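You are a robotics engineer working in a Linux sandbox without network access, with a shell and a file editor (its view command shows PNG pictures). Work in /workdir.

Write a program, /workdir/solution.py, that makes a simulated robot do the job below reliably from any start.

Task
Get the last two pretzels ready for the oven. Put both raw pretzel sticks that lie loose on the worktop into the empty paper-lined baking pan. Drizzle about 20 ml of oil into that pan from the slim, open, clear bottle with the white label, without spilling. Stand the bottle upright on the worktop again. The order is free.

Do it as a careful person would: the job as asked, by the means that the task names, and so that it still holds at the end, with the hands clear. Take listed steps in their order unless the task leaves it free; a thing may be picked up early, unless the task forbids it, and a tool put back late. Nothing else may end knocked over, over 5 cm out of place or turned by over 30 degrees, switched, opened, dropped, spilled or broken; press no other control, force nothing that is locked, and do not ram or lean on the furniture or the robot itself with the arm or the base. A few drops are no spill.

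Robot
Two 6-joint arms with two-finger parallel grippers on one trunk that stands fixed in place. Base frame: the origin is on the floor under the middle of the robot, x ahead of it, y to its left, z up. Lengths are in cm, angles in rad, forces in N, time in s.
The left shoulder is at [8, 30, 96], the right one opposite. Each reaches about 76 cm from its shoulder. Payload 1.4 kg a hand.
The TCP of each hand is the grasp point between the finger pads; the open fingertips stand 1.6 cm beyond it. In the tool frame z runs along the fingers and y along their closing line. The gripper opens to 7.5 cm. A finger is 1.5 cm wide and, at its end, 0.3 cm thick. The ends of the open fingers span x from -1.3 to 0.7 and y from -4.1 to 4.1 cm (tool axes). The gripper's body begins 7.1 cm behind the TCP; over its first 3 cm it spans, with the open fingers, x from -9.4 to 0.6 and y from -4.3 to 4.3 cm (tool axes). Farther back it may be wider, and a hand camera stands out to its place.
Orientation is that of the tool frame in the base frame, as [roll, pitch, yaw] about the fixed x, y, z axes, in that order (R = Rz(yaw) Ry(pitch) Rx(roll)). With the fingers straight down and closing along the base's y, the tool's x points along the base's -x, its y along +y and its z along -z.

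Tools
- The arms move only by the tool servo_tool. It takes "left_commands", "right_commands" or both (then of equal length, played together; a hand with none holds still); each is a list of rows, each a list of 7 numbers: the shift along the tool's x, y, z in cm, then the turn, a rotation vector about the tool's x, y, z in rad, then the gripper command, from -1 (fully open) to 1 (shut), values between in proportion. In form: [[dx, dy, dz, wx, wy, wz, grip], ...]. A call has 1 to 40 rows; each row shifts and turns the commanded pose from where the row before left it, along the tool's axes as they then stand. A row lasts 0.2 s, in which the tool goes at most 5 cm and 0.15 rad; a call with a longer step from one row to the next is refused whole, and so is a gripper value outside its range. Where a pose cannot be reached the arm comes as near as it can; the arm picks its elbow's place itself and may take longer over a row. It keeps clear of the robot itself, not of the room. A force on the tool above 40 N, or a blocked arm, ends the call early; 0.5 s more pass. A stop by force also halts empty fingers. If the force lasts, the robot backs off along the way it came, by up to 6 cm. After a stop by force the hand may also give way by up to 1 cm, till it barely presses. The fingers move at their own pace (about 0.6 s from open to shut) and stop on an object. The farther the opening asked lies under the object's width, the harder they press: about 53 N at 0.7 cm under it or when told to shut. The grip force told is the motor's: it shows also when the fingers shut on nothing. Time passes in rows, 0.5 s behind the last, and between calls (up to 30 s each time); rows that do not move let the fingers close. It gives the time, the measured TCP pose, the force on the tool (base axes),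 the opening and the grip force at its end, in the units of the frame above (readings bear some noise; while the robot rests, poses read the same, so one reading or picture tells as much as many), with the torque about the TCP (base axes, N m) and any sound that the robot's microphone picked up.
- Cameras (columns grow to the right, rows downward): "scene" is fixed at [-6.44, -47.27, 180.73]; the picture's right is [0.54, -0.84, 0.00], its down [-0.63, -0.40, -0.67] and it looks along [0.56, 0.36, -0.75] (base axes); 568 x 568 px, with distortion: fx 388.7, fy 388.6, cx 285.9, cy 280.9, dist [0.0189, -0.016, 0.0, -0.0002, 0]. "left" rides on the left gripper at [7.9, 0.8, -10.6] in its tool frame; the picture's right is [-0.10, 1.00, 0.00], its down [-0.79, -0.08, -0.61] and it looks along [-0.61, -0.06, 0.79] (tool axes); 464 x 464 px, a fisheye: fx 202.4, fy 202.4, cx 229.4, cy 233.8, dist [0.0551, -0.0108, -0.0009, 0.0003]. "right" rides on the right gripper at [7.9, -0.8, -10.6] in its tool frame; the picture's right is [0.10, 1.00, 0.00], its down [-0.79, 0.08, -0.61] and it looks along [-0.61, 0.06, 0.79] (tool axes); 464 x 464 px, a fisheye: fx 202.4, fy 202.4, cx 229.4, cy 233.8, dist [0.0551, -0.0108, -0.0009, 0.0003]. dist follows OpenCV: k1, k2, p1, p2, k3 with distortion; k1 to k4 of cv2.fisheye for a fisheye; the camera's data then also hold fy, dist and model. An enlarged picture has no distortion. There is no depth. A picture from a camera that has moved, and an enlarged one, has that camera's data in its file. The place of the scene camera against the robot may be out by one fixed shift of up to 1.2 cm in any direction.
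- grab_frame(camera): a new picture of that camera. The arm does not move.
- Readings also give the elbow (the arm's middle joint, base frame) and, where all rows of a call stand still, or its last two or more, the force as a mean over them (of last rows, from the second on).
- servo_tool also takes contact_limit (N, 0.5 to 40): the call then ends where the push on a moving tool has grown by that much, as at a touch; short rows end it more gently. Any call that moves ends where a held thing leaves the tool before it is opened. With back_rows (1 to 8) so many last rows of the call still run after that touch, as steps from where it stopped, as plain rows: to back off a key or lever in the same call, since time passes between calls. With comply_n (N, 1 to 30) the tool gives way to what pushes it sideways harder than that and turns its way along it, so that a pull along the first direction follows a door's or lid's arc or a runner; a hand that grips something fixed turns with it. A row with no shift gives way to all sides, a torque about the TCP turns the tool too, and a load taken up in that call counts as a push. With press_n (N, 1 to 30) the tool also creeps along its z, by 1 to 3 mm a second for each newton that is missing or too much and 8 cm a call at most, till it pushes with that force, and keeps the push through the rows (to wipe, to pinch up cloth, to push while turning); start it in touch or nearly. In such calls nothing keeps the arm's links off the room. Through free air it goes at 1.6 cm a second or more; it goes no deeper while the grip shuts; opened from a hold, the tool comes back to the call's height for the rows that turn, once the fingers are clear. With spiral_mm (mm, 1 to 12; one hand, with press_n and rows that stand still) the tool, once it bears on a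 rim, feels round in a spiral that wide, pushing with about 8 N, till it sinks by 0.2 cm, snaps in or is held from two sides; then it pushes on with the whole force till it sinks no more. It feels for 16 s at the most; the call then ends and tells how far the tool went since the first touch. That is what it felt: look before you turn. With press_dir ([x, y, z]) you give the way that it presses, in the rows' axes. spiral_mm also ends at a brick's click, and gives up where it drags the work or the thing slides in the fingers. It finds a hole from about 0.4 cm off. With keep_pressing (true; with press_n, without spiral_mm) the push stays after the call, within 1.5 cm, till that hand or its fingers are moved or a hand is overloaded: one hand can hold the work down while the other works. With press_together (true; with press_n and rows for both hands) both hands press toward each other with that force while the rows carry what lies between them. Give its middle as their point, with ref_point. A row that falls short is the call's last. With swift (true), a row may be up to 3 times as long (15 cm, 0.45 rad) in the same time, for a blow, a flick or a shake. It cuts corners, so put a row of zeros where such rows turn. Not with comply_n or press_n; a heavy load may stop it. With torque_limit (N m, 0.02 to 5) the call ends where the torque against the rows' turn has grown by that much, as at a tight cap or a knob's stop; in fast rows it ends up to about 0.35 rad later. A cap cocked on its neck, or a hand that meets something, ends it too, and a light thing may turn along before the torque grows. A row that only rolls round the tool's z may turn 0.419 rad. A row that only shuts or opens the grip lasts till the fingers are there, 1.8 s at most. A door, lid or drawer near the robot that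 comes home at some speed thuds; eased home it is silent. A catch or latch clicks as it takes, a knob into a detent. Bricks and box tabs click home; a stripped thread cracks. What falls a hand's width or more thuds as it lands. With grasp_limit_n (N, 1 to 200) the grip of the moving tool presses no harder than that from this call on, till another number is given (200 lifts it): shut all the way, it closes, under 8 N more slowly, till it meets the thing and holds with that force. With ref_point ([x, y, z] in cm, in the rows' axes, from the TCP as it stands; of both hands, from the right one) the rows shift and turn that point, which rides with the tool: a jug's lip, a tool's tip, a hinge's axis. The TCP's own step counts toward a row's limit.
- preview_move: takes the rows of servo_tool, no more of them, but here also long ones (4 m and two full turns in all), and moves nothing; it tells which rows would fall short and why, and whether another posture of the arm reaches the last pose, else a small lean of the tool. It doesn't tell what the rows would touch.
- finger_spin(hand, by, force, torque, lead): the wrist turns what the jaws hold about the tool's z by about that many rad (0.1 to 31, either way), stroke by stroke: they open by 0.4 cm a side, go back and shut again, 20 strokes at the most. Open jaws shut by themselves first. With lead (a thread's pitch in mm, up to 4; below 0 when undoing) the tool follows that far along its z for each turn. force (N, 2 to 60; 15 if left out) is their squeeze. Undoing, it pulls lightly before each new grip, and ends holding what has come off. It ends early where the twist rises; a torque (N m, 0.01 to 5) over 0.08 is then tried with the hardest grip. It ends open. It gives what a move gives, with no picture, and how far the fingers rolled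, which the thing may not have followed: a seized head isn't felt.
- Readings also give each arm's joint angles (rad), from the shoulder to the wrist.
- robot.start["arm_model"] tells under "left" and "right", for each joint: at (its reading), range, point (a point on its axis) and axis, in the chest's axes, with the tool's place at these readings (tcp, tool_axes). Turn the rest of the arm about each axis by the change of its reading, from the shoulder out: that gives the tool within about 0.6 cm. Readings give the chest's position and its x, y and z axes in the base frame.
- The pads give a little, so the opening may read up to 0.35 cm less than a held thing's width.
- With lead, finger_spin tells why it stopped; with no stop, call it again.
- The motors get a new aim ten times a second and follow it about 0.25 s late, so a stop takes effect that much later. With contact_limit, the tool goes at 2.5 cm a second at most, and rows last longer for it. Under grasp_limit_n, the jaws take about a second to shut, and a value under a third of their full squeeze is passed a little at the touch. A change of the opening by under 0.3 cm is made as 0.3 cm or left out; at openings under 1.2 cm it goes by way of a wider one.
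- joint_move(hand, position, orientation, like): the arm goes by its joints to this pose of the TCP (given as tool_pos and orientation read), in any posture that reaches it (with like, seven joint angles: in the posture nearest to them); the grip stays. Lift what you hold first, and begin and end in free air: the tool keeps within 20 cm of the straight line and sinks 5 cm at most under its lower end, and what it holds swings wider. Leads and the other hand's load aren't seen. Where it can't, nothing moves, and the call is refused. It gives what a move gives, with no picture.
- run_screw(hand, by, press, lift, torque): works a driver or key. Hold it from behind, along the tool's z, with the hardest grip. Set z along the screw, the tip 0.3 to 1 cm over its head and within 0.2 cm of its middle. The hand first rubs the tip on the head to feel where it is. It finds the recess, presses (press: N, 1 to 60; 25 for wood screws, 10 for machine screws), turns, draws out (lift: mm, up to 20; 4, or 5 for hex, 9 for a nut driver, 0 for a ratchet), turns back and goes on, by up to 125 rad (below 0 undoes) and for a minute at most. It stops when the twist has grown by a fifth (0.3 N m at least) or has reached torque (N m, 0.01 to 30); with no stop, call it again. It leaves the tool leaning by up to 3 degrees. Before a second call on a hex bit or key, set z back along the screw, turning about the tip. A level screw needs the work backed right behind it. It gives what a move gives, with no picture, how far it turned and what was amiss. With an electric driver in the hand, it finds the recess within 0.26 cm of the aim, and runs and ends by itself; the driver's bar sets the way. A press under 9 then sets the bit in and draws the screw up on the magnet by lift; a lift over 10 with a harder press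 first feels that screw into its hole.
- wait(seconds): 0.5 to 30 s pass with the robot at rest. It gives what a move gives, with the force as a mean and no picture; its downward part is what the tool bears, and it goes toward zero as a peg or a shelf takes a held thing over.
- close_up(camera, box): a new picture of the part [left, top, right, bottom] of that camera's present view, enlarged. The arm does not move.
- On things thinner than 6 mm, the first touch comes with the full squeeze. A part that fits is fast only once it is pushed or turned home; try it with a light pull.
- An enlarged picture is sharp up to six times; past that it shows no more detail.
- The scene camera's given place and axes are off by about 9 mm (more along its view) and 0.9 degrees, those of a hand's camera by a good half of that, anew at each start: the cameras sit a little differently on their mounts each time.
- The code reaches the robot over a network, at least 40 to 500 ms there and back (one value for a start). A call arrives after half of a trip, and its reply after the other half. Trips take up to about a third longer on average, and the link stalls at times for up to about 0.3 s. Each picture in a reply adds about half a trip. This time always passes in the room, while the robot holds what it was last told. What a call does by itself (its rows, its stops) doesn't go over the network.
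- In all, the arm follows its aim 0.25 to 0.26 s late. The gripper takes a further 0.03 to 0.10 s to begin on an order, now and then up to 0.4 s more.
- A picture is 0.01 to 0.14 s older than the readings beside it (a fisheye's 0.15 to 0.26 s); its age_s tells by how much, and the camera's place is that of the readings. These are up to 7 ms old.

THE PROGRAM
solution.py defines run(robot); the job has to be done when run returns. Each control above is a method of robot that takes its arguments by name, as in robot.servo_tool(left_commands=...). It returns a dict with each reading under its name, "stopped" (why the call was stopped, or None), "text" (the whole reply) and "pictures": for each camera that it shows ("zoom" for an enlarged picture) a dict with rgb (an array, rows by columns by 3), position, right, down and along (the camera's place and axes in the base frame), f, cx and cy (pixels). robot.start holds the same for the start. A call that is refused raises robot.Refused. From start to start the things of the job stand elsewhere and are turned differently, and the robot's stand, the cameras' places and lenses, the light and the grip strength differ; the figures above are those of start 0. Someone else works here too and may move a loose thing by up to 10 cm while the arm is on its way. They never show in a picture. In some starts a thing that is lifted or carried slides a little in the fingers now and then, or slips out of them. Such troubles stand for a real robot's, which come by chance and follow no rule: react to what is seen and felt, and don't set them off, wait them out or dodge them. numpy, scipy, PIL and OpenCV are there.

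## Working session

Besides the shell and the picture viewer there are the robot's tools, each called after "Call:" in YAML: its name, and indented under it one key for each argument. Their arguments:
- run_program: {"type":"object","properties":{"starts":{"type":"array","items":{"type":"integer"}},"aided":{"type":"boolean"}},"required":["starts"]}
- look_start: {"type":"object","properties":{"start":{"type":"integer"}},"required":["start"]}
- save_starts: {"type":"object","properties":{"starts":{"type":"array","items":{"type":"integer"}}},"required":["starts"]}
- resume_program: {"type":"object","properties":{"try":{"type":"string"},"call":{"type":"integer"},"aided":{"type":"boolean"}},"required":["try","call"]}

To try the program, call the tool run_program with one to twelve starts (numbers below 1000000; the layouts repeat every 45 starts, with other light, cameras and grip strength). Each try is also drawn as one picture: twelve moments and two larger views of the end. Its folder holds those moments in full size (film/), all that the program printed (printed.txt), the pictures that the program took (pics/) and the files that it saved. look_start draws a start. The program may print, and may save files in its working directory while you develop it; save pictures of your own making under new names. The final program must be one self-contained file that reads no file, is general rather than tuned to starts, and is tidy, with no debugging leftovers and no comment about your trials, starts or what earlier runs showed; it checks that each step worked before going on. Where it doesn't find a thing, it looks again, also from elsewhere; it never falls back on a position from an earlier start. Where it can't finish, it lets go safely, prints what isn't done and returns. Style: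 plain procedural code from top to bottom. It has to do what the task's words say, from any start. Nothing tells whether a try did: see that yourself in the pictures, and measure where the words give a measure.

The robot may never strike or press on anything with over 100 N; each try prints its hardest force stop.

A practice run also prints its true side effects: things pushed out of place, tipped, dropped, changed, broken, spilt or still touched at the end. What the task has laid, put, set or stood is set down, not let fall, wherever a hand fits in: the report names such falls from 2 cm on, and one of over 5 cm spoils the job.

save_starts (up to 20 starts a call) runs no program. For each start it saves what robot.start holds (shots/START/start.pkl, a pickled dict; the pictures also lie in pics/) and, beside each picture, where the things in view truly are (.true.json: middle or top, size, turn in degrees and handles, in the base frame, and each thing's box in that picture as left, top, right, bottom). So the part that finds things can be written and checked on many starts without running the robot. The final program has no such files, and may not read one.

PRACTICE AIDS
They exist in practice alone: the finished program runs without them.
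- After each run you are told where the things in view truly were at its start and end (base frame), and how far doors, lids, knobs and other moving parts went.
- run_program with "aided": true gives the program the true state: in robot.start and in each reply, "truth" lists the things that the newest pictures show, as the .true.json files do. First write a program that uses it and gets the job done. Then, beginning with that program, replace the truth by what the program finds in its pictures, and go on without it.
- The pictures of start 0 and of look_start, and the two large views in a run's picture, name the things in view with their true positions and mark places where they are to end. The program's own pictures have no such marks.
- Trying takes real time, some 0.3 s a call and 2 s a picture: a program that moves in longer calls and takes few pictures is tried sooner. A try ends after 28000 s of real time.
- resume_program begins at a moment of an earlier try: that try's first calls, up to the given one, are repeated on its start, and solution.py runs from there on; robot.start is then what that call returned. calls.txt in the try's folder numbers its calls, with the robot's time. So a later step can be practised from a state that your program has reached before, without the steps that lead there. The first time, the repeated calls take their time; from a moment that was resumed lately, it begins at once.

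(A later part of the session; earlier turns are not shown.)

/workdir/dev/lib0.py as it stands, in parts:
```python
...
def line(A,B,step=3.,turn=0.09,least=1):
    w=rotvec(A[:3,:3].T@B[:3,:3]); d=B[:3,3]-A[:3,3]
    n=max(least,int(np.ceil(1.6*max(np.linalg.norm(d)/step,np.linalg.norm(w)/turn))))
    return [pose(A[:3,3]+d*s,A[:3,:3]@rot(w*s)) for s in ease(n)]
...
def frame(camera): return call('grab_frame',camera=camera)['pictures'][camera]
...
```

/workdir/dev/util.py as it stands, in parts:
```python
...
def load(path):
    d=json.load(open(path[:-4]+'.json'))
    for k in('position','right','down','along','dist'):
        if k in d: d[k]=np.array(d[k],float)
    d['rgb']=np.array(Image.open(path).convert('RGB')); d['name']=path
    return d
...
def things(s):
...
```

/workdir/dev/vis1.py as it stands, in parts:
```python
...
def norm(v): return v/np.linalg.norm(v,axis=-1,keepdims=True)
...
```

View /tmp/m.png

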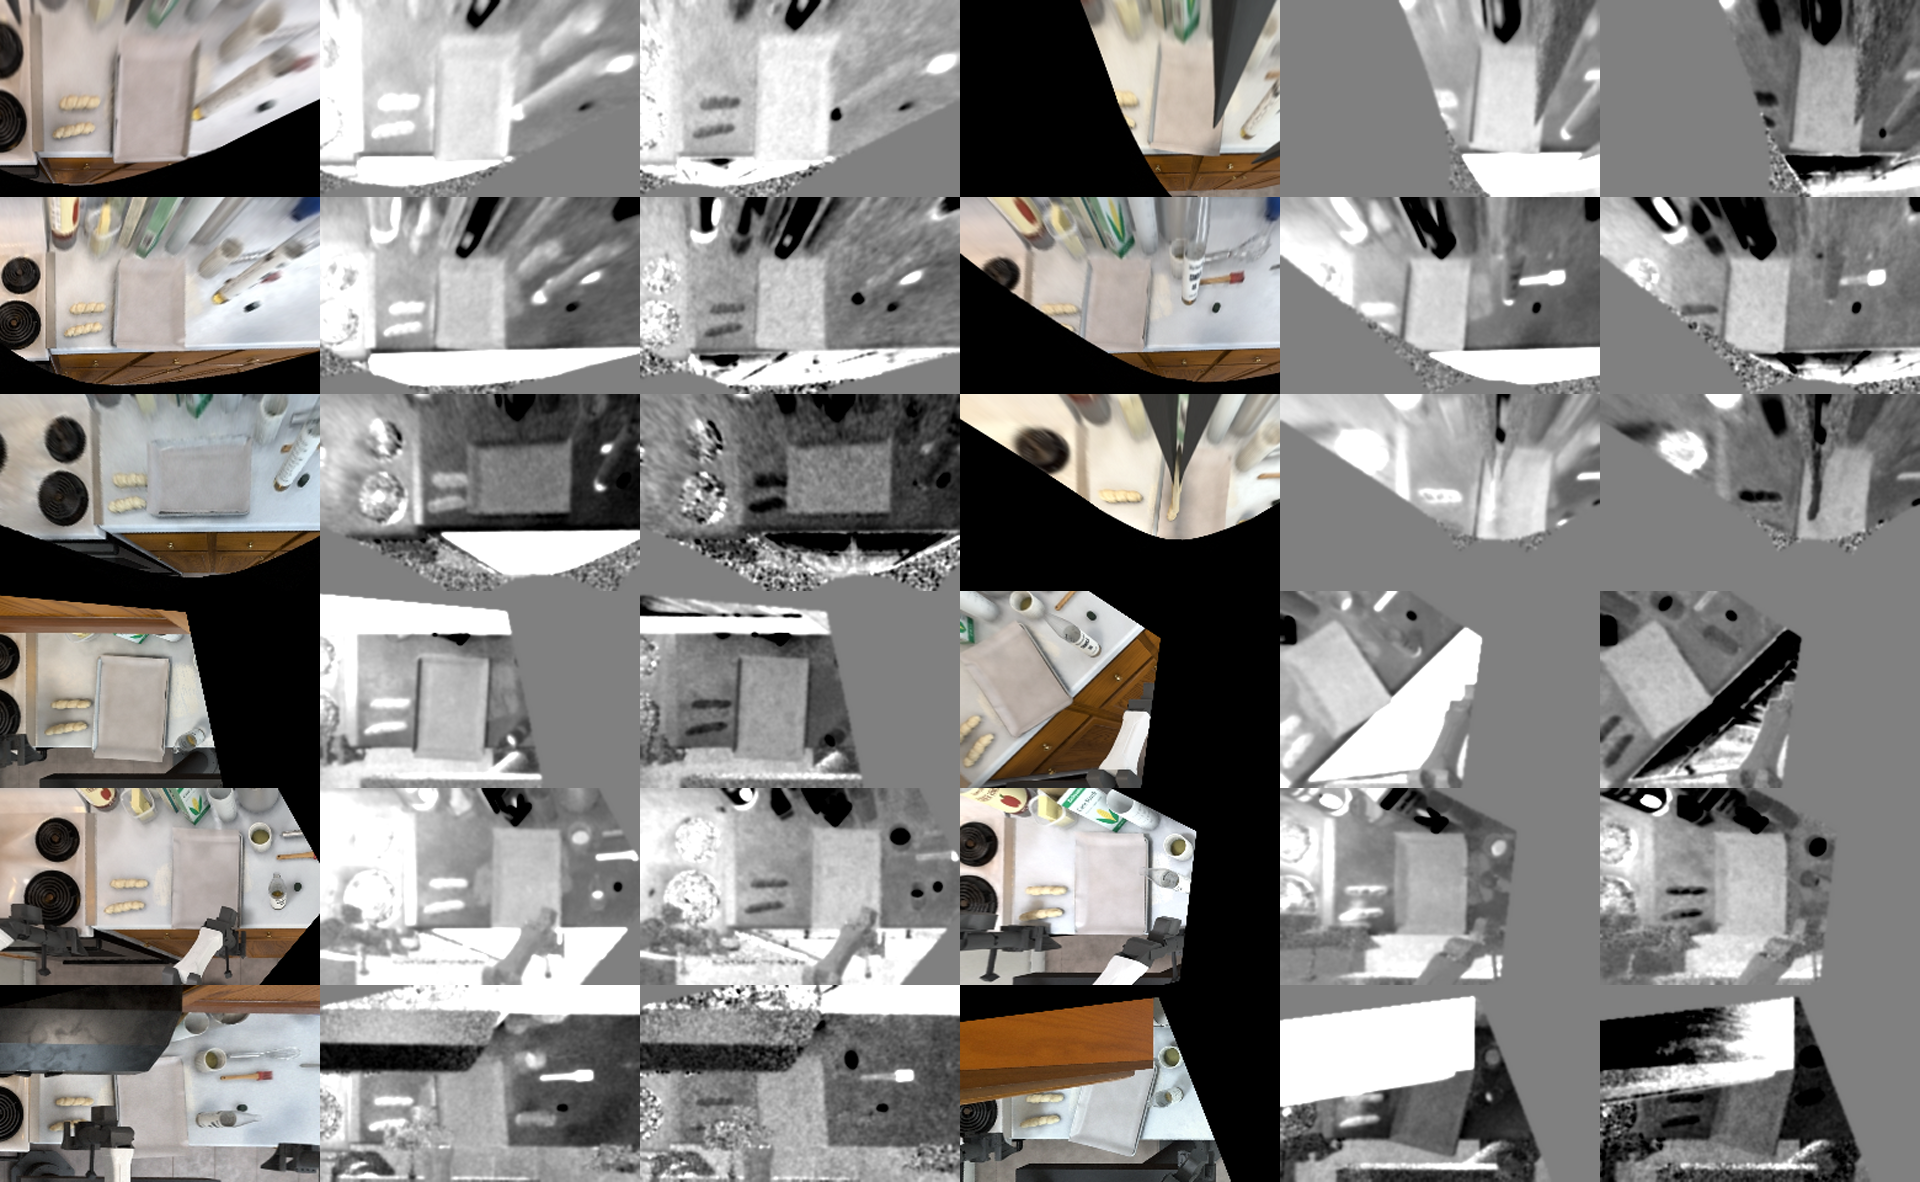

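```bash
mkdir -p /workdir/src; cd /workdir; cat > src/a_geo.py <<'E'
"""Lay two raw pretzel sticks in the lined pan, drizzle 20 ml of oil into it, stand the bottle back.

Lengths are in cm, angles in rad, volumes in ml. A pose is a 4 x 4 matrix in the base frame.
"""
from types import SimpleNamespace

import cv2
import numpy as np
from scipy.spatial.transform import Rotation

UP = np.array([0.0, 0.0, 1.0])
DEG = np.pi / 180

# The things of the job
WORKTOP = 91.8
OIL_WANTED = 20.0
PAPER_HALF = np.array([20.0, 13.5])
PAN_FLOOR_HALF = np.array([17.5, 12.0])
PAPER_EDGE = WORKTOP + 2.0
STICK_HALF = 7.8
STICK_MIDDLE = WORKTOP + 1.3
BOTTLE_RADIUS, BOTTLE_HEIGHT = 3.12, 20.7
LABEL_LOW, LABEL_HIGH = 1.87, 10.4
BORE_AT, BORE = [0.1, 0.62, 12.9, 18.8, 20.7], [2.58, 2.97, 2.97, 1.05, 1.05]

# The arms: swing, shoulder, elbow, wrist pitch, wrist yaw, roll
SIDE = {"left": 1, "right": -1}
UPPER_ARM, FOREARM, WRIST_LINK, ELBOW_OFFSET = 26.4, 25.23, 7.35, 0.24
WRIST_TO_TCP = np.array([4.43, 0.0, 16.78])
JOINT_LOW = np.array([-2.5, -1.536, 0.3, -1.536, -1.536, -2.06])
JOINT_HIGH = np.array([2.5, 2.06, 3.054, 1.536, 1.536, 2.06])
FULL_OPENING = 7.5


# ---------------------------------------------------------------- geometry

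def length(v):
    return np.linalg.norm(v, axis=-1)


def unit(v):
    return v / length(v)[..., None]


def dot(a, b):
    return (a * b).sum(-1)


def along(amount, direction):
    return np.asarray(amount, float)[..., None] * direction


def heading(angle):
    return np.stack([np.cos(angle), np.sin(angle), np.zeros_like(angle)], -1)


def bearing(v):
    return np.arctan2(v[..., 1], v[..., 0])


def wrapped(angle, period=2 * np.pi):
    return (angle + period / 2) % period - period / 2


def combinations(*ranges):
    return [a.ravel() for a in np.meshgrid(*ranges, indexing="ij")]


def turn(vector):
    """Rotation matrices for rotation vectors."""
    return Rotation.from_rotvec(vector.reshape(-1, 3)).as_matrix().reshape(vector.shape + (3,))


def turn_between(a, b):
    """The rotation vector, in the axes of pose a, that leads to pose b."""
    return Rotation.from_matrix(a[:3, :3].T @ b[:3, :3]).as_rotvec()


def pose(place, axes):
    result = np.zeros(np.broadcast_shapes(place.shape[:-1], axes.shape[:-2]) + (4, 4))
    result[..., :3, :3], result[..., :3, 3], result[..., 3, 3] = axes, place, 1
    return result


def shifted(poses, shift):
    return pose(poses[..., :3, 3] + shift, poses[..., :3, :3])


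def carried(poses, points):
    """Where points that ride with the poses lie in the base frame."""
    return poses[..., None, :3, 3] + np.asarray(points, float) @ np.swapaxes(poses[..., :3, :3], -1, -2)


def pointing(azimuth, dip):
    """Tool axes with the fingers dipped below the horizon and closing level."""
    azimuth, dip = np.broadcast_arrays(azimuth, dip)
    z = along(np.cos(dip), heading(azimuth)) - along(np.sin(dip), UP)
    y = heading(azimuth + np.pi / 2)
    return np.stack([np.cross(y, z), y, z], -1)


def in_pan_axes(pan, points):
    return (points - pan[:3, 3]) @ pan[:3, :2]


# ---------------------------------------------------------------- the arms

def arm_base(hand):
    return np.array([6.0, 30.0 * SIDE[hand], 96.0])


def joints(hand, poses):
    """Joint angles for tool poses; NaN where a pose is out of reach."""
    wrist = poses[..., :3, 3] - poses[..., :3, :3] @ WRIST_TO_TCP - arm_base(hand)
    x, z = poses[..., :3, 0], poses[..., :3, 2]
    swing = bearing(wrist)
    out = heading(swing)
    yaw = np.arcsin(np.clip(dot(z, np.cross(UP, out)), -1, 1))
    slope = np.arctan2(dot(z, out), z[..., 2]) % (2 * np.pi)
    far = length(wrist[..., :2]) - 2 - WRIST_LINK * np.sin(slope)
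    high = wrist[..., 2] - WRIST_LINK * np.cos(slope)
    cosine = (far ** 2 + high ** 2 - UPPER_ARM ** 2 - FOREARM ** 2) / (2 * UPPER_ARM * FOREARM)
    bend = np.arccos(np.where(np.abs(cosine) < 1, cosine, np.nan))
    shoulder = np.arctan2(far, high) - np.arctan2(FOREARM * np.sin(bend), UPPER_ARM + FOREARM * cosine)
    elbow = bend + ELBOW_OFFSET
    unrolled = along(np.cos(slope), out) - along(np.sin(slope), UP)
    roll = np.arctan2(dot(np.cross(unrolled, x), z), dot(unrolled, x))
    return np.stack([swing, shoulder, elbow, slope - shoulder - elbow, yaw, roll], -1)


def skeleton(hand, angles):
    """Elbow, end of the forearm, wrist and tool pose for joint angles."""
    swing, shoulder, bend, pitch, yaw, roll = np.moveaxis(angles, -1, 0)
    out = heading(swing)

    def link(slope):
        return along(np.sin(slope), out) + along(np.cos(slope), UP)

    slope = shoulder + bend + pitch
    elbow = arm_base(hand) + 2 * out + UPPER_ARM * link(shoulder)
    forearm = elbow + FOREARM * link(shoulder + bend - ELBOW_OFFSET)
    wrist = forearm + WRIST_LINK * link(slope)
    z = along(np.cos(yaw), link(slope)) + along(np.sin(yaw), np.cross(UP, out))
    unrolled = link(slope + np.pi / 2)
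    x = along(np.cos(roll), unrolled) + along(np.sin(roll), np.cross(z, unrolled))
    axes = np.stack([x, np.cross(z, x), z], -1)
    return elbow, forearm, wrist, pose(wrist + axes @ WRIST_TO_TCP, axes)


def body_balls(hand, poses):
    """Centres and radii of balls that cover the hand camera, the gripper's body and the arm."""
    elbow, forearm, wrist, _ = skeleton(hand, joints(hand, poses))
    corners = [[x, y, z] for x in (-9.4, 0.6) for y in (-4.3, 4.3) for z in (-7.1, -10.1)]
    on_hand = carried(poses, [[7.9, 0.8 * SIDE[hand], -10.6], [-4.4, 0, -12]] + corners)
    on_arm = np.stack([wrist, forearm, (2 * forearm + elbow) / 3, (forearm + 2 * elbow) / 3], -2)
    return np.concatenate([on_hand, on_arm], -2), np.array([1.8, 3.6] + [0.4] * 8 + [5, 5, 3.5, 3.5])


def post_gap(points, foot, height):
    """Distance of points from an upright line."""
    return length(points - foot - along(np.clip(points[..., 2] - foot[2], 0, height), UP))


def fits(hand, poses, pan=None, bottle=None, slack=0.1):
    """Whether the arm reaches each pose, clear of the worktop, itself, the pan and the bottle."""
    angles = joints(hand, poses)
    good = ((angles > JOINT_LOW + slack) & (angles < JOINT_HIGH - slack)).all(-1)
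    balls, radii = body_balls(hand, poses)
    ground = WORKTOP + 1.0
    if pan is not None:
        over = (np.abs(in_pan_axes(pan, balls)) < PAPER_HALF + radii[:, None] + 2).all(-1)
        ground = np.where(over, PAPER_EDGE + 1.8, ground)
    good &= (balls[..., 2] - radii > ground).all(-1)
    good &= (post_gap(balls[..., :11, :], arm_base(hand), 6) - radii[:11] > 6).all(-1)
    if bottle is not None:
        good &= (post_gap(balls, bottle, BOTTLE_HEIGHT - 3) - radii > BOTTLE_RADIUS + 3).all(-1)
        good &= post_gap(poses[..., :3, 3], bottle, BOTTLE_HEIGHT - 3) > BOTTLE_RADIUS + 5
    return good


def eased(count):
    return (1 - np.cos(np.pi * np.arange(1, count + 1) / count)) / 2


def timed(curve, step=4.0, twist=0.12):
    """One pose a row along curve(0..1), starting and ending softly."""
    coarse = curve(np.linspace(0, 1, 21))
    pace = max(max(length(b[:3, 3] - a[:3, 3]) / step, length(turn_between(a, b)) / twist)
               for a, b in zip(coarse, coarse[1:]))
    return curve(eased(max(1, int(np.ceil(32 * pace)))))


def straight(a, b, step=4.0):
    shift, twist = b[:3, 3] - a[:3, 3], turn_between(a, b)
    return timed(lambda s: pose(a[:3, 3] + along(s, shift), a[:3, :3] @ turn(along(s, twist))), step)


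def swung(hand, a, b):
    """The way from a to b on which all joints turn evenly."""
    first, last = joints(hand, a), joints(hand, b)
    if np.isnan(first + last).any():
        return straight(a, b)
    return timed(lambda s: skeleton(hand, first + along(s, last - first))[3])


def lookout(hand, azimuth):
    """A high, drawn-in pose from which the hand camera overlooks the worktop."""
    return pose(arm_base(hand) + 22 * heading(azimuth) + 23.5 * UP, pointing(azimuth, 40 * DEG))


E
cat > src/b_vis.py <<'E'
# ---------------------------------------------------------------- pictures

def camera_pose(picture):
    axes = np.column_stack([picture["right"], picture["down"], picture["along"]])
    return pose(np.asarray(picture["position"], float), axes)


def project(picture, points):
    """Pixels of base frame points, and whether they fall within the picture."""
    camera = camera_pose(picture)
    x, y, z = np.moveaxis((points - camera[:3, 3]) @ camera[:3, :3], -1, 0)
    k = picture.get("dist")
    if picture.get("model") == "fisheye":
        radius = np.hypot(x, y) + 1e-9
        angle = np.arctan2(radius, z)
        scale = angle * np.polyval([k[3], k[2], k[1], k[0], 1], angle ** 2) / radius
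        x, y, seen = x * scale, y * scale, angle < 1.03
    else:
        x, y = x / np.maximum(z, 1e-3), y / np.maximum(z, 1e-3)
        square = x * x + y * y
        seen = (z > 0) & (square < 2)
        if k is not None:
            scale = np.polyval([k[4], k[1], k[0], 1], np.minimum(square, 2))
            x, y = x * scale, y * scale
    pixels = np.stack([picture["f"] * x + picture["cx"], picture.get("fy", picture["f"]) * y + picture["cy"]], -1)
    return pixels, seen & (pixels > 1).all(-1) & (pixels < np.array(picture["rgb"].shape[1::-1]) - 2).all(-1)


def sample(picture, image, points):
    """The image's values at a table of base frame points, and whether they are in view."""
    pixels, seen = project(picture, points)
    return cv2.remap(image, np.clip(pixels, -1, 4000).astype(np.float32), None, cv2.INTER_LINEAR), seen


def log_colours(picture, blur, erase=0):
    """Log colours, so that differences don't depend on the light; dark print up to erase px is removed."""
    image = np.log(picture["rgb"].astype(np.float32) + 12)
    if erase > 1:
        image = cv2.morphologyEx(image, cv2.MORPH_CLOSE, disc(erase))
    return cv2.GaussianBlur(image, (0, 0), blur)


def disc(size):
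    return cv2.getStructuringElement(cv2.MORPH_ELLIPSE, (int(size) | 1,) * 2)


def yellow(colours):
    return (colours[..., 0] + colours[..., 1]) / 2 - colours[..., 2]


def pink(colours):
    """Sets the paper apart from the worktop, in warm light as in cold."""
    return colours[..., 0] - 1.6 * colours[..., 1] + 0.6 * colours[..., 2]


def ground_grid(height, cell):
    x, y = np.meshgrid(np.arange(15, 95, cell), np.arange(-85, 85, cell), indexing="ij")
    return np.dstack([x, y, np.full_like(x, height)])


def worktop_white(picture, image):
    """The log colour of the pale surfaces around the robot."""
    colours, seen = sample(picture, image, ground_grid(WORKTOP, 2.0)[5:-8])
    colours = colours[seen] if seen.sum() > 20 else image.reshape(-1, 3)
    return np.median(colours[colours[:, 2] >= np.percentile(colours[:, 2], 65)], axis=0)


def search(score, mean, spread, rounds=8, count=300):
    """Climb to the best score by drawing ever closer around the best guesses."""
    random = np.random.default_rng(0)
    mean, cover = np.array(mean, float), np.diag(np.square(spread))
    for _ in range(rounds):
        guesses = random.multivariate_normal(mean, cover, count)
        guesses[0] = mean
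        best = guesses[np.argsort(-score(guesses))[:count // 10]]
        cover = 0.25 * cover + 0.375 * ((best - mean).T @ (best - mean) / len(best) + np.cov(best.T))
        mean = best.mean(0)
    return mean, float(score(mean[None])[0])


# ---------------------------------------------------------------- finding the pan

def paper_outline(inset):
    """Points along the paper's four sides, in the pan's axes."""
    (a, b), s, t = PAPER_HALF - inset, np.linspace(-17, 17, 10), np.linspace(-10.5, 10.5, 10)
    return np.array([[u, v, 0] for v in (-b, b) for u in s] + [[u, v, 0] for u in (-a, a) for v in t])


def paper_score(picture, layers, poses, gap):
    """How well each side of a sheet at these poses matches a step from pink to pale."""
    inner, seen_in = sample(picture, layers, carried(poses, paper_outline(gap)))
    outer, seen_out = sample(picture, layers, carried(poses, paper_outline(-gap)))
    step = np.tanh((inner[..., 0] - outer[..., 0]) / 0.025)
    edge = inner[..., 1] * (outer[..., 1] * step + 0.45 * outer[..., 2]) * (seen_in & seen_out)
    sides = edge.reshape(len(poses), 4, -1).mean(-1)
    u, v = combinations(np.linspace(-15, 15, 5), np.linspace(-9, 9, 4))
    face, seen = sample(picture, layers, carried(poses, np.column_stack([u, v, 0 * u])))
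    weight = face[..., 1] * seen + 1e-3
    tint = (face[..., 0] * weight).sum(1) / weight.sum(1)
    uneven = (np.abs(face[..., 0] - tint[:, None]) * weight).sum(1) / weight.sum(1)
    return sides.mean(1) + 0.2 * (weight.mean(1) - 1) - 8 * uneven, sides


def find_pan(picture, near=None):
    """The pan's pose (x along its length) and how sure that is, from 0 to 1."""
    image = log_colours(picture, 1.5)
    colours = image - worktop_white(picture, image)
    pale = (colours.mean(-1) > -0.55) & (np.abs(yellow(colours)) < 0.27) & (np.abs(pink(colours)) < 0.11)
    wood = yellow(colours) > 0.5
    layers = np.dstack([np.clip(pink(colours), -0.1, 0.1), pale, wood]).astype(np.float32)
    x, y, yaw = combinations(np.arange(32, 76, 2.5), np.arange(-55, 56, 2.5), np.arange(0, 180, 9) * DEG)
    if near is not None:
        close = (np.hypot(x - near[0, 3], y - near[1, 3]) < 15) & (np.abs(wrapped(yaw - bearing(near[:3, 0]), np.pi)) < 0.6)
        x, y, yaw = x[close], y[close], yaw[close]
    eye = camera_pose(picture)[:3, 3]
    sway = 3 * DEG if picture.get("model") == "fisheye" else 0.7 * DEG

    def placed(g):
        """Sheets at x, y, yaw, as they appear to a camera that is out of level."""
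        out_of_level = turn(np.column_stack([g[:, 3], g[:, 4], 0 * g[:, 0]]))
        middle = np.column_stack([g[:, 0], g[:, 1], np.full(len(g), PAPER_EDGE)]) - eye
        return pose(eye + (out_of_level @ middle[..., None])[..., 0], out_of_level @ turn(along(g[:, 2], UP)))

    def score(g, gap):
        return paper_score(picture, layers, placed(g), gap)[0] - 0.01 * dot(g[:, 3:], g[:, 3:]) / sway ** 2

    guesses = np.column_stack([x, y, yaw, 0 * x, 0 * x])
    guess = guesses[score(guesses, 3.0).argmax()]
    guess, _ = search(lambda g: score(g, 2.2), guess, [3, 3, 0.08, sway, sway], 6, 200)
    guess, _ = search(lambda g: score(g, 1.2), guess, [1.5, 1.5, 0.03, sway / 2, sway / 2], 6, 200)
    sure, sides = paper_score(picture, layers, placed(guess[None]), 1.8)
    pinned = min(sides[0, :2].max(), sides[0, 2:].max()) > 0.3
    return pose(np.array([guess[0], guess[1], WORKTOP]), turn(guess[2] * UP)), float(sure[0]) * pinned


# ---------------------------------------------------------------- finding the sticks

def find_sticks(picture):
    """Dough-coloured rods on the worktop, the likeliest first."""
    cell = 0.4
    image = log_colours(picture, 0.7)
    grid = ground_grid(STICK_MIDDLE, cell)
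    colours, seen = sample(picture, image, grid)
    colours = cv2.GaussianBlur(colours - worktop_white(picture, image).astype(np.float32), (0, 0), 0.8)
    lit = seen & (colours.mean(-1) > -0.8)
    tint = np.where(lit, yellow(colours), 2).astype(np.float32)
    excess = np.where(lit, tint - cv2.morphologyEx(tint, cv2.MORPH_OPEN, disc(9 / cell)), 0)
    hue = (colours[..., 0] - colours[..., 1]) / np.maximum(colours[..., 1] - colours[..., 2], 0.01)
    dough = (excess > 0.13) & (tint < 0.85) & (hue < 0.75)
    dough = cv2.morphologyEx(dough.astype(np.uint8), cv2.MORPH_OPEN, disc(1.2 / cell))
    count, labels, stats, _ = cv2.connectedComponentsWithStats(dough)
    sticks = []
    for label in range(1, count):
        if not 15 < stats[label, cv2.CC_STAT_AREA] * cell ** 2 < 110:
            continue
        blob = labels == label
        points = grid[blob]
        direction = np.linalg.eigh(np.cov(points.T))[1][:, -1]
        run = points @ direction
        ends = np.percentile(run, [0.5, 99.5])
        span = ends[1] - ends[0]
        width = len(points) * cell ** 2 / span
        odd = (((span - 2 * STICK_HALF) / 3) ** 2 + ((width - 2.9) / 1.2) ** 2
               + ((np.median(excess[blob]) - 0.33) / 0.12) ** 2 + ((np.median(hue[blob]) - 0.36) / 0.13) ** 2)
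        waist = np.abs(run - ends.mean()) < 2.5
        if odd < 12 and waist.any():
            sticks.append(SimpleNamespace(middle=points[waist].mean(0), angle=bearing(direction), odd=odd,
                                          span=span, width=width, excess=np.median(excess[blob]), hue=np.median(hue[blob])))
    return sorted(sticks, key=lambda stick: stick.odd)


E
cat > dev/t8.py <<'E'
import sys; sys.path.insert(0,'dev')
from util import *; import time
exec(open('src/a_geo.py').read()+open('src/b_vis.py').read())
fs=[(s,f'shots/{s}/pics/000_scene.png') for s in range(45)]+[(s,f) for s in(0,1,8,9) for f in sorted(glob.glob(f'runs/008_start{s}/pics/00[237]_*.png'))]
for s,f in fs:
    p=load(f); T=things(s); t0=time.time(); P,q=find_pan(p); t1=time.time(); S=find_sticks(p); t2=time.time()
    pan=T['baking pan']; out=[]
    for k in S:
        e=min((k.middle-t['centre'] for t in T['sticks']),key=length)
        out.append(('%.1f,%.1f'%tuple(e[:2]) if length(e)<7 else 'FALSE %d,%d'%tuple(k.middle[:2]))+' o%.1f[%.0f %.1f %.2f %.2f]'%(k.odd,k.span,k.width,k.excess,k.hue))
    print(s,f[-13:-4],'pan',(P[:2,3]-pan['centre'][:2]).round(1),'%.0f q%.2f'%(wrapped(bearing(P[:3,0])/DEG-pan['yaw']-90,180),q),'|',' '.join(out))
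print(t1-t0,t2-t1)
E
python dev/t8.py
```

```text
0 000_scene pan [-1.8 -0. ] -0 q0.78 | -0.3,0.3 o3.2[16 3.1 0.18 0.52] -0.3,0.2 o3.8[14 3.4 0.18 0.54] FALSE 91,-1 o11.9[8 5.4 0.28 0.23]
1 000_scene pan [-0.8 -2. ] -1 q0.64 | -0.1,-2.4 o2.8[14 2.9 0.17 0.48] 0.8,-2.0 o3.8[15 2.0 0.16 0.50] FALSE 58,-46 o7.0[14 2.0 0.40 0.67]
2 000_scene pan [-8.2  0.7] 0 q0.00 | -1.8,1.8 o2.9[16 3.1 0.26 0.56] -1.6,1.9 o3.0[15 3.0 0.23 0.56]
3 000_scene pan [-2.7  0.5] -0 q0.77 | -4.1,0.1 o1.5[15 3.1 0.19 0.39] -4.2,0.3 o1.8[14 3.2 0.19 0.42] FALSE 60,-56 o7.3[12 2.2 0.37 0.66] FALSE 82,4 o11.1[10 5.7 0.29 0.16]
4 000_scene pan [0.7 1.2] -0 q0.54 | 0.8,3.0 o1.1[16 2.9 0.21 0.34] 0.9,3.0 o1.4[15 3.0 0.19 0.37] FALSE 86,5 o5.7[17 1.7 0.22 0.61] FALSE 63,42 o9.3[21 3.5 0.19 0.63]
5 000_scene pan [ 1.9 -0.8] 0 q0.52 | 1.8,0.2 o1.7[16 3.4 0.20 0.43] 2.1,0.3 o2.1[15 3.7 0.20 0.45] FALSE 71,-65 o6.0[12 2.6 0.37 0.64] FALSE 93,0 o10.8[7 3.1 0.25 0.16]
6 000_scene pan [1.5 0.8] 0 q0.30 | 0.9,2.1 o1.5[15 3.1 0.19 0.35] 0.8,1.9 o1.5[16 3.0 0.19 0.32]
7 000_scene pan [-1.6  0. ] -0 q0.58 | -2.0,-0.8 o2.2[15 3.1 0.19 0.48] -1.9,-0.7 o2.6[14 3.2 0.21 0.51] FALSE 67,-64 o6.8[14 2.2 0.39 0.67] FALSE 89,-1 o11.0[10 5.9 0.27 0.22]
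8 000_scene pan [ 2.  -0.5] 0 q0.62 | 1.6,2.2 o1.7[15 3.0 0.18 0.35] 1.6,2.0 o1.8[16 2.4 0.18 0.36] FALSE 61,6 o9.9[20 3.0 0.16 0.67]
9 000_scene pan [-0.5  2.5] 1 q0.56 | -1.3,1.7 o1.3[16 2.9 0.21 0.43] -1.1,2.0 o2.1[14 2.7 0.18 0.43]
10 000_scene pan [-0.5 -3.4] -0 q0.51 | 1.4,-1.8 o1.2[16 2.8 0.20 0.37] 1.2,-1.4 o1.6[14 2.8 0.19 0.38]
11 000_scene pan [1.4 1.9] 1 q0.22 | 0.8,0.5 o1.6[16 2.8 0.19 0.41] 0.7,0.7 o2.4[14 2.8 0.17 0.44]
12 000_scene pan [-0.7  0. ] -1 q0.31 | 0.3,1.9 o1.7[16 3.1 0.19 0.28] 0.1,2.0 o1.7[17 3.3 0.20 0.42]
13 000_scene pan [-0.9 -5.8] 0 q0.51 | 0.3,-6.2 o1.5[15 2.9 0.19 0.38] -0.1,-5.9 o2.2[14 2.7 0.18 0.41] FALSE 76,16 o11.6[8 2.6 0.19 0.09]
14 000_scene pan [-2.9 -1.3] 0 q0.51 | -3.1,-1.4 o1.3[16 2.8 0.19 0.34] -3.0,-0.9 o1.8[14 2.7 0.19 0.38]
15 000_scene pan [-2.5 -6.4] -1 q0.41 | -1.2,-4.5 o1.7[15 2.7 0.18 0.40] -1.5,-4.6 o1.8[15 2.7 0.18 0.39]
16 000_scene pan [1.8 2.5] -2 q0.23 | 1.1,4.5 o2.7[17 3.0 0.19 0.50] 1.3,3.9 o2.9[16 3.1 0.18 0.51]
17 000_scene pan [ 3.9 -1.7] 8 q0.67 | -0.5,-1.8 o2.9[14 2.6 0.17 0.48] -0.2,-2.2 o3.0[15 2.4 0.16 0.48] FALSE 93,-9 o8.7[7 2.2 0.27 0.43] FALSE 63,-60 o9.8[13 1.5 0.43 0.70] FALSE 85,2 o11.6[10 5.8 0.27 0.15]
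18 000_scene pan [2.3 3. ] 1 q0.36 | 0.1,0.9 o1.5[16 3.3 0.20 0.42] -0.1,1.1 o1.7[15 3.3 0.21 0.46]
19 000_scene pan [0.6 2.1] 0 q0.75 | 0.3,3.0 o2.4[15 3.1 0.15 0.40] 0.1,2.7 o2.5[15 3.4 0.16 0.41] FALSE 90,83 o7.5[8 3.6 0.29 0.37] FALSE 67,78 o8.8[13 5.6 0.28 0.15] FALSE 91,12 o11.0[9 2.1 0.37 0.68]
20 000_scene pan [-0.2  1.3] -1 q0.56 | -0.2,-0.6 o1.7[16 2.9 0.20 0.45] -0.4,-0.2 o2.1[15 2.8 0.18 0.44] FALSE 59,38 o8.0[16 3.1 0.22 0.71]
21 000_scene pan [ 0.5 -2.5] -1 q0.37 | -0.4,0.1 o1.4[16 2.9 0.21 0.44] -0.5,0.1 o1.9[16 2.8 0.22 0.49] FALSE 86,-2 o9.7[12 6.0 0.28 0.22]
22 000_scene pan [-4.2 -3.1] 3 q0.00 | -0.6,1.4 o3.1[15 3.0 0.22 0.55]
23 000_scene pan [ 0.5 -0.9] 0 q0.54 | 0.5,0.3 o1.1[16 3.1 0.21 0.39] 0.7,0.5 o1.4[15 3.1 0.20 0.41] FALSE 86,7 o10.5[10 4.3 0.15 0.11]
24 000_scene pan [-0.5 -2.6] 0 q0.27 | -0.6,-0.5 o2.9[15 3.0 0.22 0.54] -0.5,-1.2 o3.1[14 3.1 0.23 0.55] FALSE 64,-60 o8.2[13 1.8 0.35 0.70]
25 000_scene pan [-14.1   0.6] 2 q0.00 | -0.9,1.5 o1.1[16 3.0 0.20 0.35]
26 000_scene pan [ 1.2 -1.5] 1 q0.42 | 1.2,-1.8 o1.4[15 2.7 0.19 0.33] 1.4,-1.4 o2.1[14 2.6 0.17 0.34] FALSE 65,22 o7.8[20 3.1 0.18 0.61]
27 000_scene pan [-0.7 -0.2] -1 q0.63 | -0.3,-0.0 o1.7[15 2.9 0.17 0.38] -0.4,-0.0 o2.2[14 3.2 0.18 0.43] FALSE 67,-63 o4.0[14 2.5 0.35 0.61]
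28 000_scene pan [-10.1  -2.1] 1 q0.00 | -0.6,-0.2 o3.3[16 2.8 0.24 0.57] -0.6,-0.4 o3.4[16 3.0 0.22 0.57]
29 000_scene pan [3.4 2.1] -0 q0.46 | 0.8,-0.1 o1.8[15 2.9 0.18 0.43] 0.7,0.1 o1.9[14 2.9 0.19 0.44] FALSE 69,-50 o9.4[9 2.2 0.38 0.64]
30 000_scene pan [0.8 2.2] 1 q0.45 | 1.7,3.9 o2.3[15 3.1 0.21 0.50] 1.7,3.9 o2.4[16 2.9 0.21 0.51] FALSE 71,-57 o8.1[14 1.9 0.35 0.70] FALSE 91,0 o11.7[8 5.5 0.26 0.27]
31 000_scene pan [-2.9 -0.7] 1 q0.00 | 1.0,-2.8 o1.1[15 2.9 0.20 0.36]
32 000_scene pan [-0.6 -2.5] 0 q0.53 | -0.3,-4.8 o1.6[15 2.5 0.18 0.36] -0.3,-4.6 o2.3[13 2.7 0.18 0.39]
33 000_scene pan [ 0.4 -0.5] -0 q0.64 | 0.6,-0.3 o1.9[15 2.8 0.18 0.43] 0.5,-0.1 o2.0[14 2.9 0.19 0.44] FALSE 64,-48 o5.3[14 2.2 0.39 0.64]
34 000_scene pan [0.1 1.2] 1 q0.70 | 1.2,3.1 o2.4[14 3.0 0.17 0.45] 1.1,2.7 o2.8[15 2.8 0.17 0.48] FALSE 66,-47 o7.9[12 2.1 0.39 0.68] FALSE 89,18 o11.9[11 6.1 0.28 0.18]
35 000_scene pan [-1.6  3. ] 1 q0.29 | -2.5,2.1 o1.4[16 2.8 0.19 0.35] -2.5,2.4 o1.9[15 2.7 0.18 0.42]
36 000_scene pan [-0.9  0.9] 1 q0.43 | -1.8,-0.3 o1.7[15 2.9 0.19 0.43] -1.9,-0.3 o1.8[15 2.9 0.19 0.44] FALSE 62,-48 o5.6[14 2.2 0.39 0.64]
37 000_scene pan [ 0.5 -0.8] 0 q0.65 | 0.8,0.0 o1.5[15 3.3 0.19 0.38] 0.8,-0.3 o1.7[15 3.1 0.18 0.33] FALSE 88,5 o11.2[11 5.7 0.29 0.11] FALSE 65,-55 o11.6[7 2.2 0.36 0.60]
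38 000_scene pan [3.7 2.1] 1 q0.22 | 2.2,1.6 o1.5[16 2.7 0.19 0.39] 2.4,2.1 o2.3[14 2.7 0.18 0.42] FALSE 93,49 o8.1[20 2.2 0.48 0.61]
39 000_scene pan [-1.7  1.2] 2 q0.33 | -2.8,0.6 o1.7[15 2.8 0.20 0.45] -2.6,0.9 o2.5[14 2.9 0.19 0.47] FALSE 64,25 o8.2[14 3.0 0.20 0.70] FALSE 67,-55 o11.1[10 1.7 0.39 0.67]
40 000_scene pan [-4.1  0.1] 2 q0.00 | 0.2,-0.2 o1.0[16 2.8 0.21 0.36] 0.1,0.1 o1.3[14 3.0 0.20 0.37] FALSE 60,38 o8.8[16 3.1 0.20 0.72] FALSE 74,11 o11.9[23 1.7 0.36 0.63]
41 000_scene pan [-1.3 -0.5] 1 q0.26 | -1.4,-2.0 o1.3[15 2.8 0.20 0.39] -1.7,-1.7 o1.7[14 2.7 0.19 0.40]
42 000_scene pan [ 0.1 -0.4] 2 q0.59 | 0.6,1.1 o1.0[15 3.3 0.22 0.36] 0.4,1.1 o1.2[16 3.2 0.21 0.33]
43 000_scene pan [ 1.2 -2. ] 3 q0.55 | 1.0,-1.3 o1.6[14 3.1 0.19 0.38] 0.9,-1.8 o1.8[15 3.0 0.17 0.36] FALSE 67,-59 o5.1[12 2.2 0.37 0.59]
44 000_scene pan [1.7 1.1] 1 q0.56 | 0.1,-0.1 o1.9[15 3.1 0.18 0.43] 0.5,-1.3 o2.4[15 2.5 0.16 0.42] FALSE 82,20 o11.4[11 5.9 0.31 0.14]
0 /002_left pan [2.5 2. ] -2 q0.75 | 3.6,0.4 o3.5[17 3.7 0.17 0.22] 4.6,-0.4 o4.0[17 4.5 0.16 0.33] FALSE 60,-56 o6.7[9 4.6 0.28 0.31]
0 003_right pan [ 1.4 -1.1] 2 q0.85 | 1.7,-2.0 o2.8[14 3.9 0.16 0.36] 1.8,-1.3 o4.4[13 4.5 0.17 0.40]
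0 007_right pan [-2.9 59.4] 1 q0.20 | 0.6,1.8 o2.3[16 2.8 0.20 0.23] 1.0,2.7 o4.2[15 2.9 0.17 0.16]
1 /002_left pan [ 6.3 -1.7] -2 q0.47 | 3.6,-0.2 o2.4[17 3.7 0.17 0.34] 5.3,-0.7 o3.5[16 4.5 0.17 0.35] FALSE 49,-25 o11.7[6 4.1 0.29 0.26]
1 003_right pan [  4.3 -44.5] -5 q0.00 | 
1 /007_left pan [14.4 37.7] 5 q0.00 | 1.4,-0.5 o1.0[15 3.0 0.22 0.33] 1.9,0.1 o1.9[15 3.5 0.19 0.30]
8 /002_left pan [ 7.9 -1.1] -77 q0.32 | 1.7,0.3 o2.4[16 3.7 0.17 0.31] 2.3,-1.0 o3.1[18 2.7 0.16 0.26] FALSE 92,-19 o7.1[8 3.7 0.23 0.28] FALSE 84,-13 o8.4[9 4.0 0.17 0.31]
8 003_right pan [0.6 0.2] 1 q0.46 | 
8 007_right pan [ 0.9 76.4] 11 q0.00 | 0.7,1.4 o1.5[17 2.5 0.20 0.35] 0.7,1.2 o2.1[14 2.8 0.17 0.29]
9 /002_left pan [-0.  -0.3] 1 q0.60 | FALSE 87,12 o2.1[15 4.1 0.24 0.27] -2.3,0.9 o2.1[15 3.1 0.18 0.45] -3.3,1.2 o3.1[14 3.7 0.18 0.46] FALSE 87,28 o6.8[14 4.8 0.16 0.19] FALSE 54,-34 o11.5[6 4.5 0.32 0.29]
9 003_right pan [5.  1.1] 3 q0.56 | FALSE 86,15 o6.2[12 5.2 0.24 0.26] FALSE 87,-7 o9.7[15 2.6 0.35 -0.04]
9 /007_left pan [4.  0.1] -0 q0.00 | 0.3,0.9 o1.0[16 2.8 0.22 0.42] -0.1,1.4 o1.3[15 3.0 0.20 0.31]
0.3647949695587158 0.02944207191467285
```

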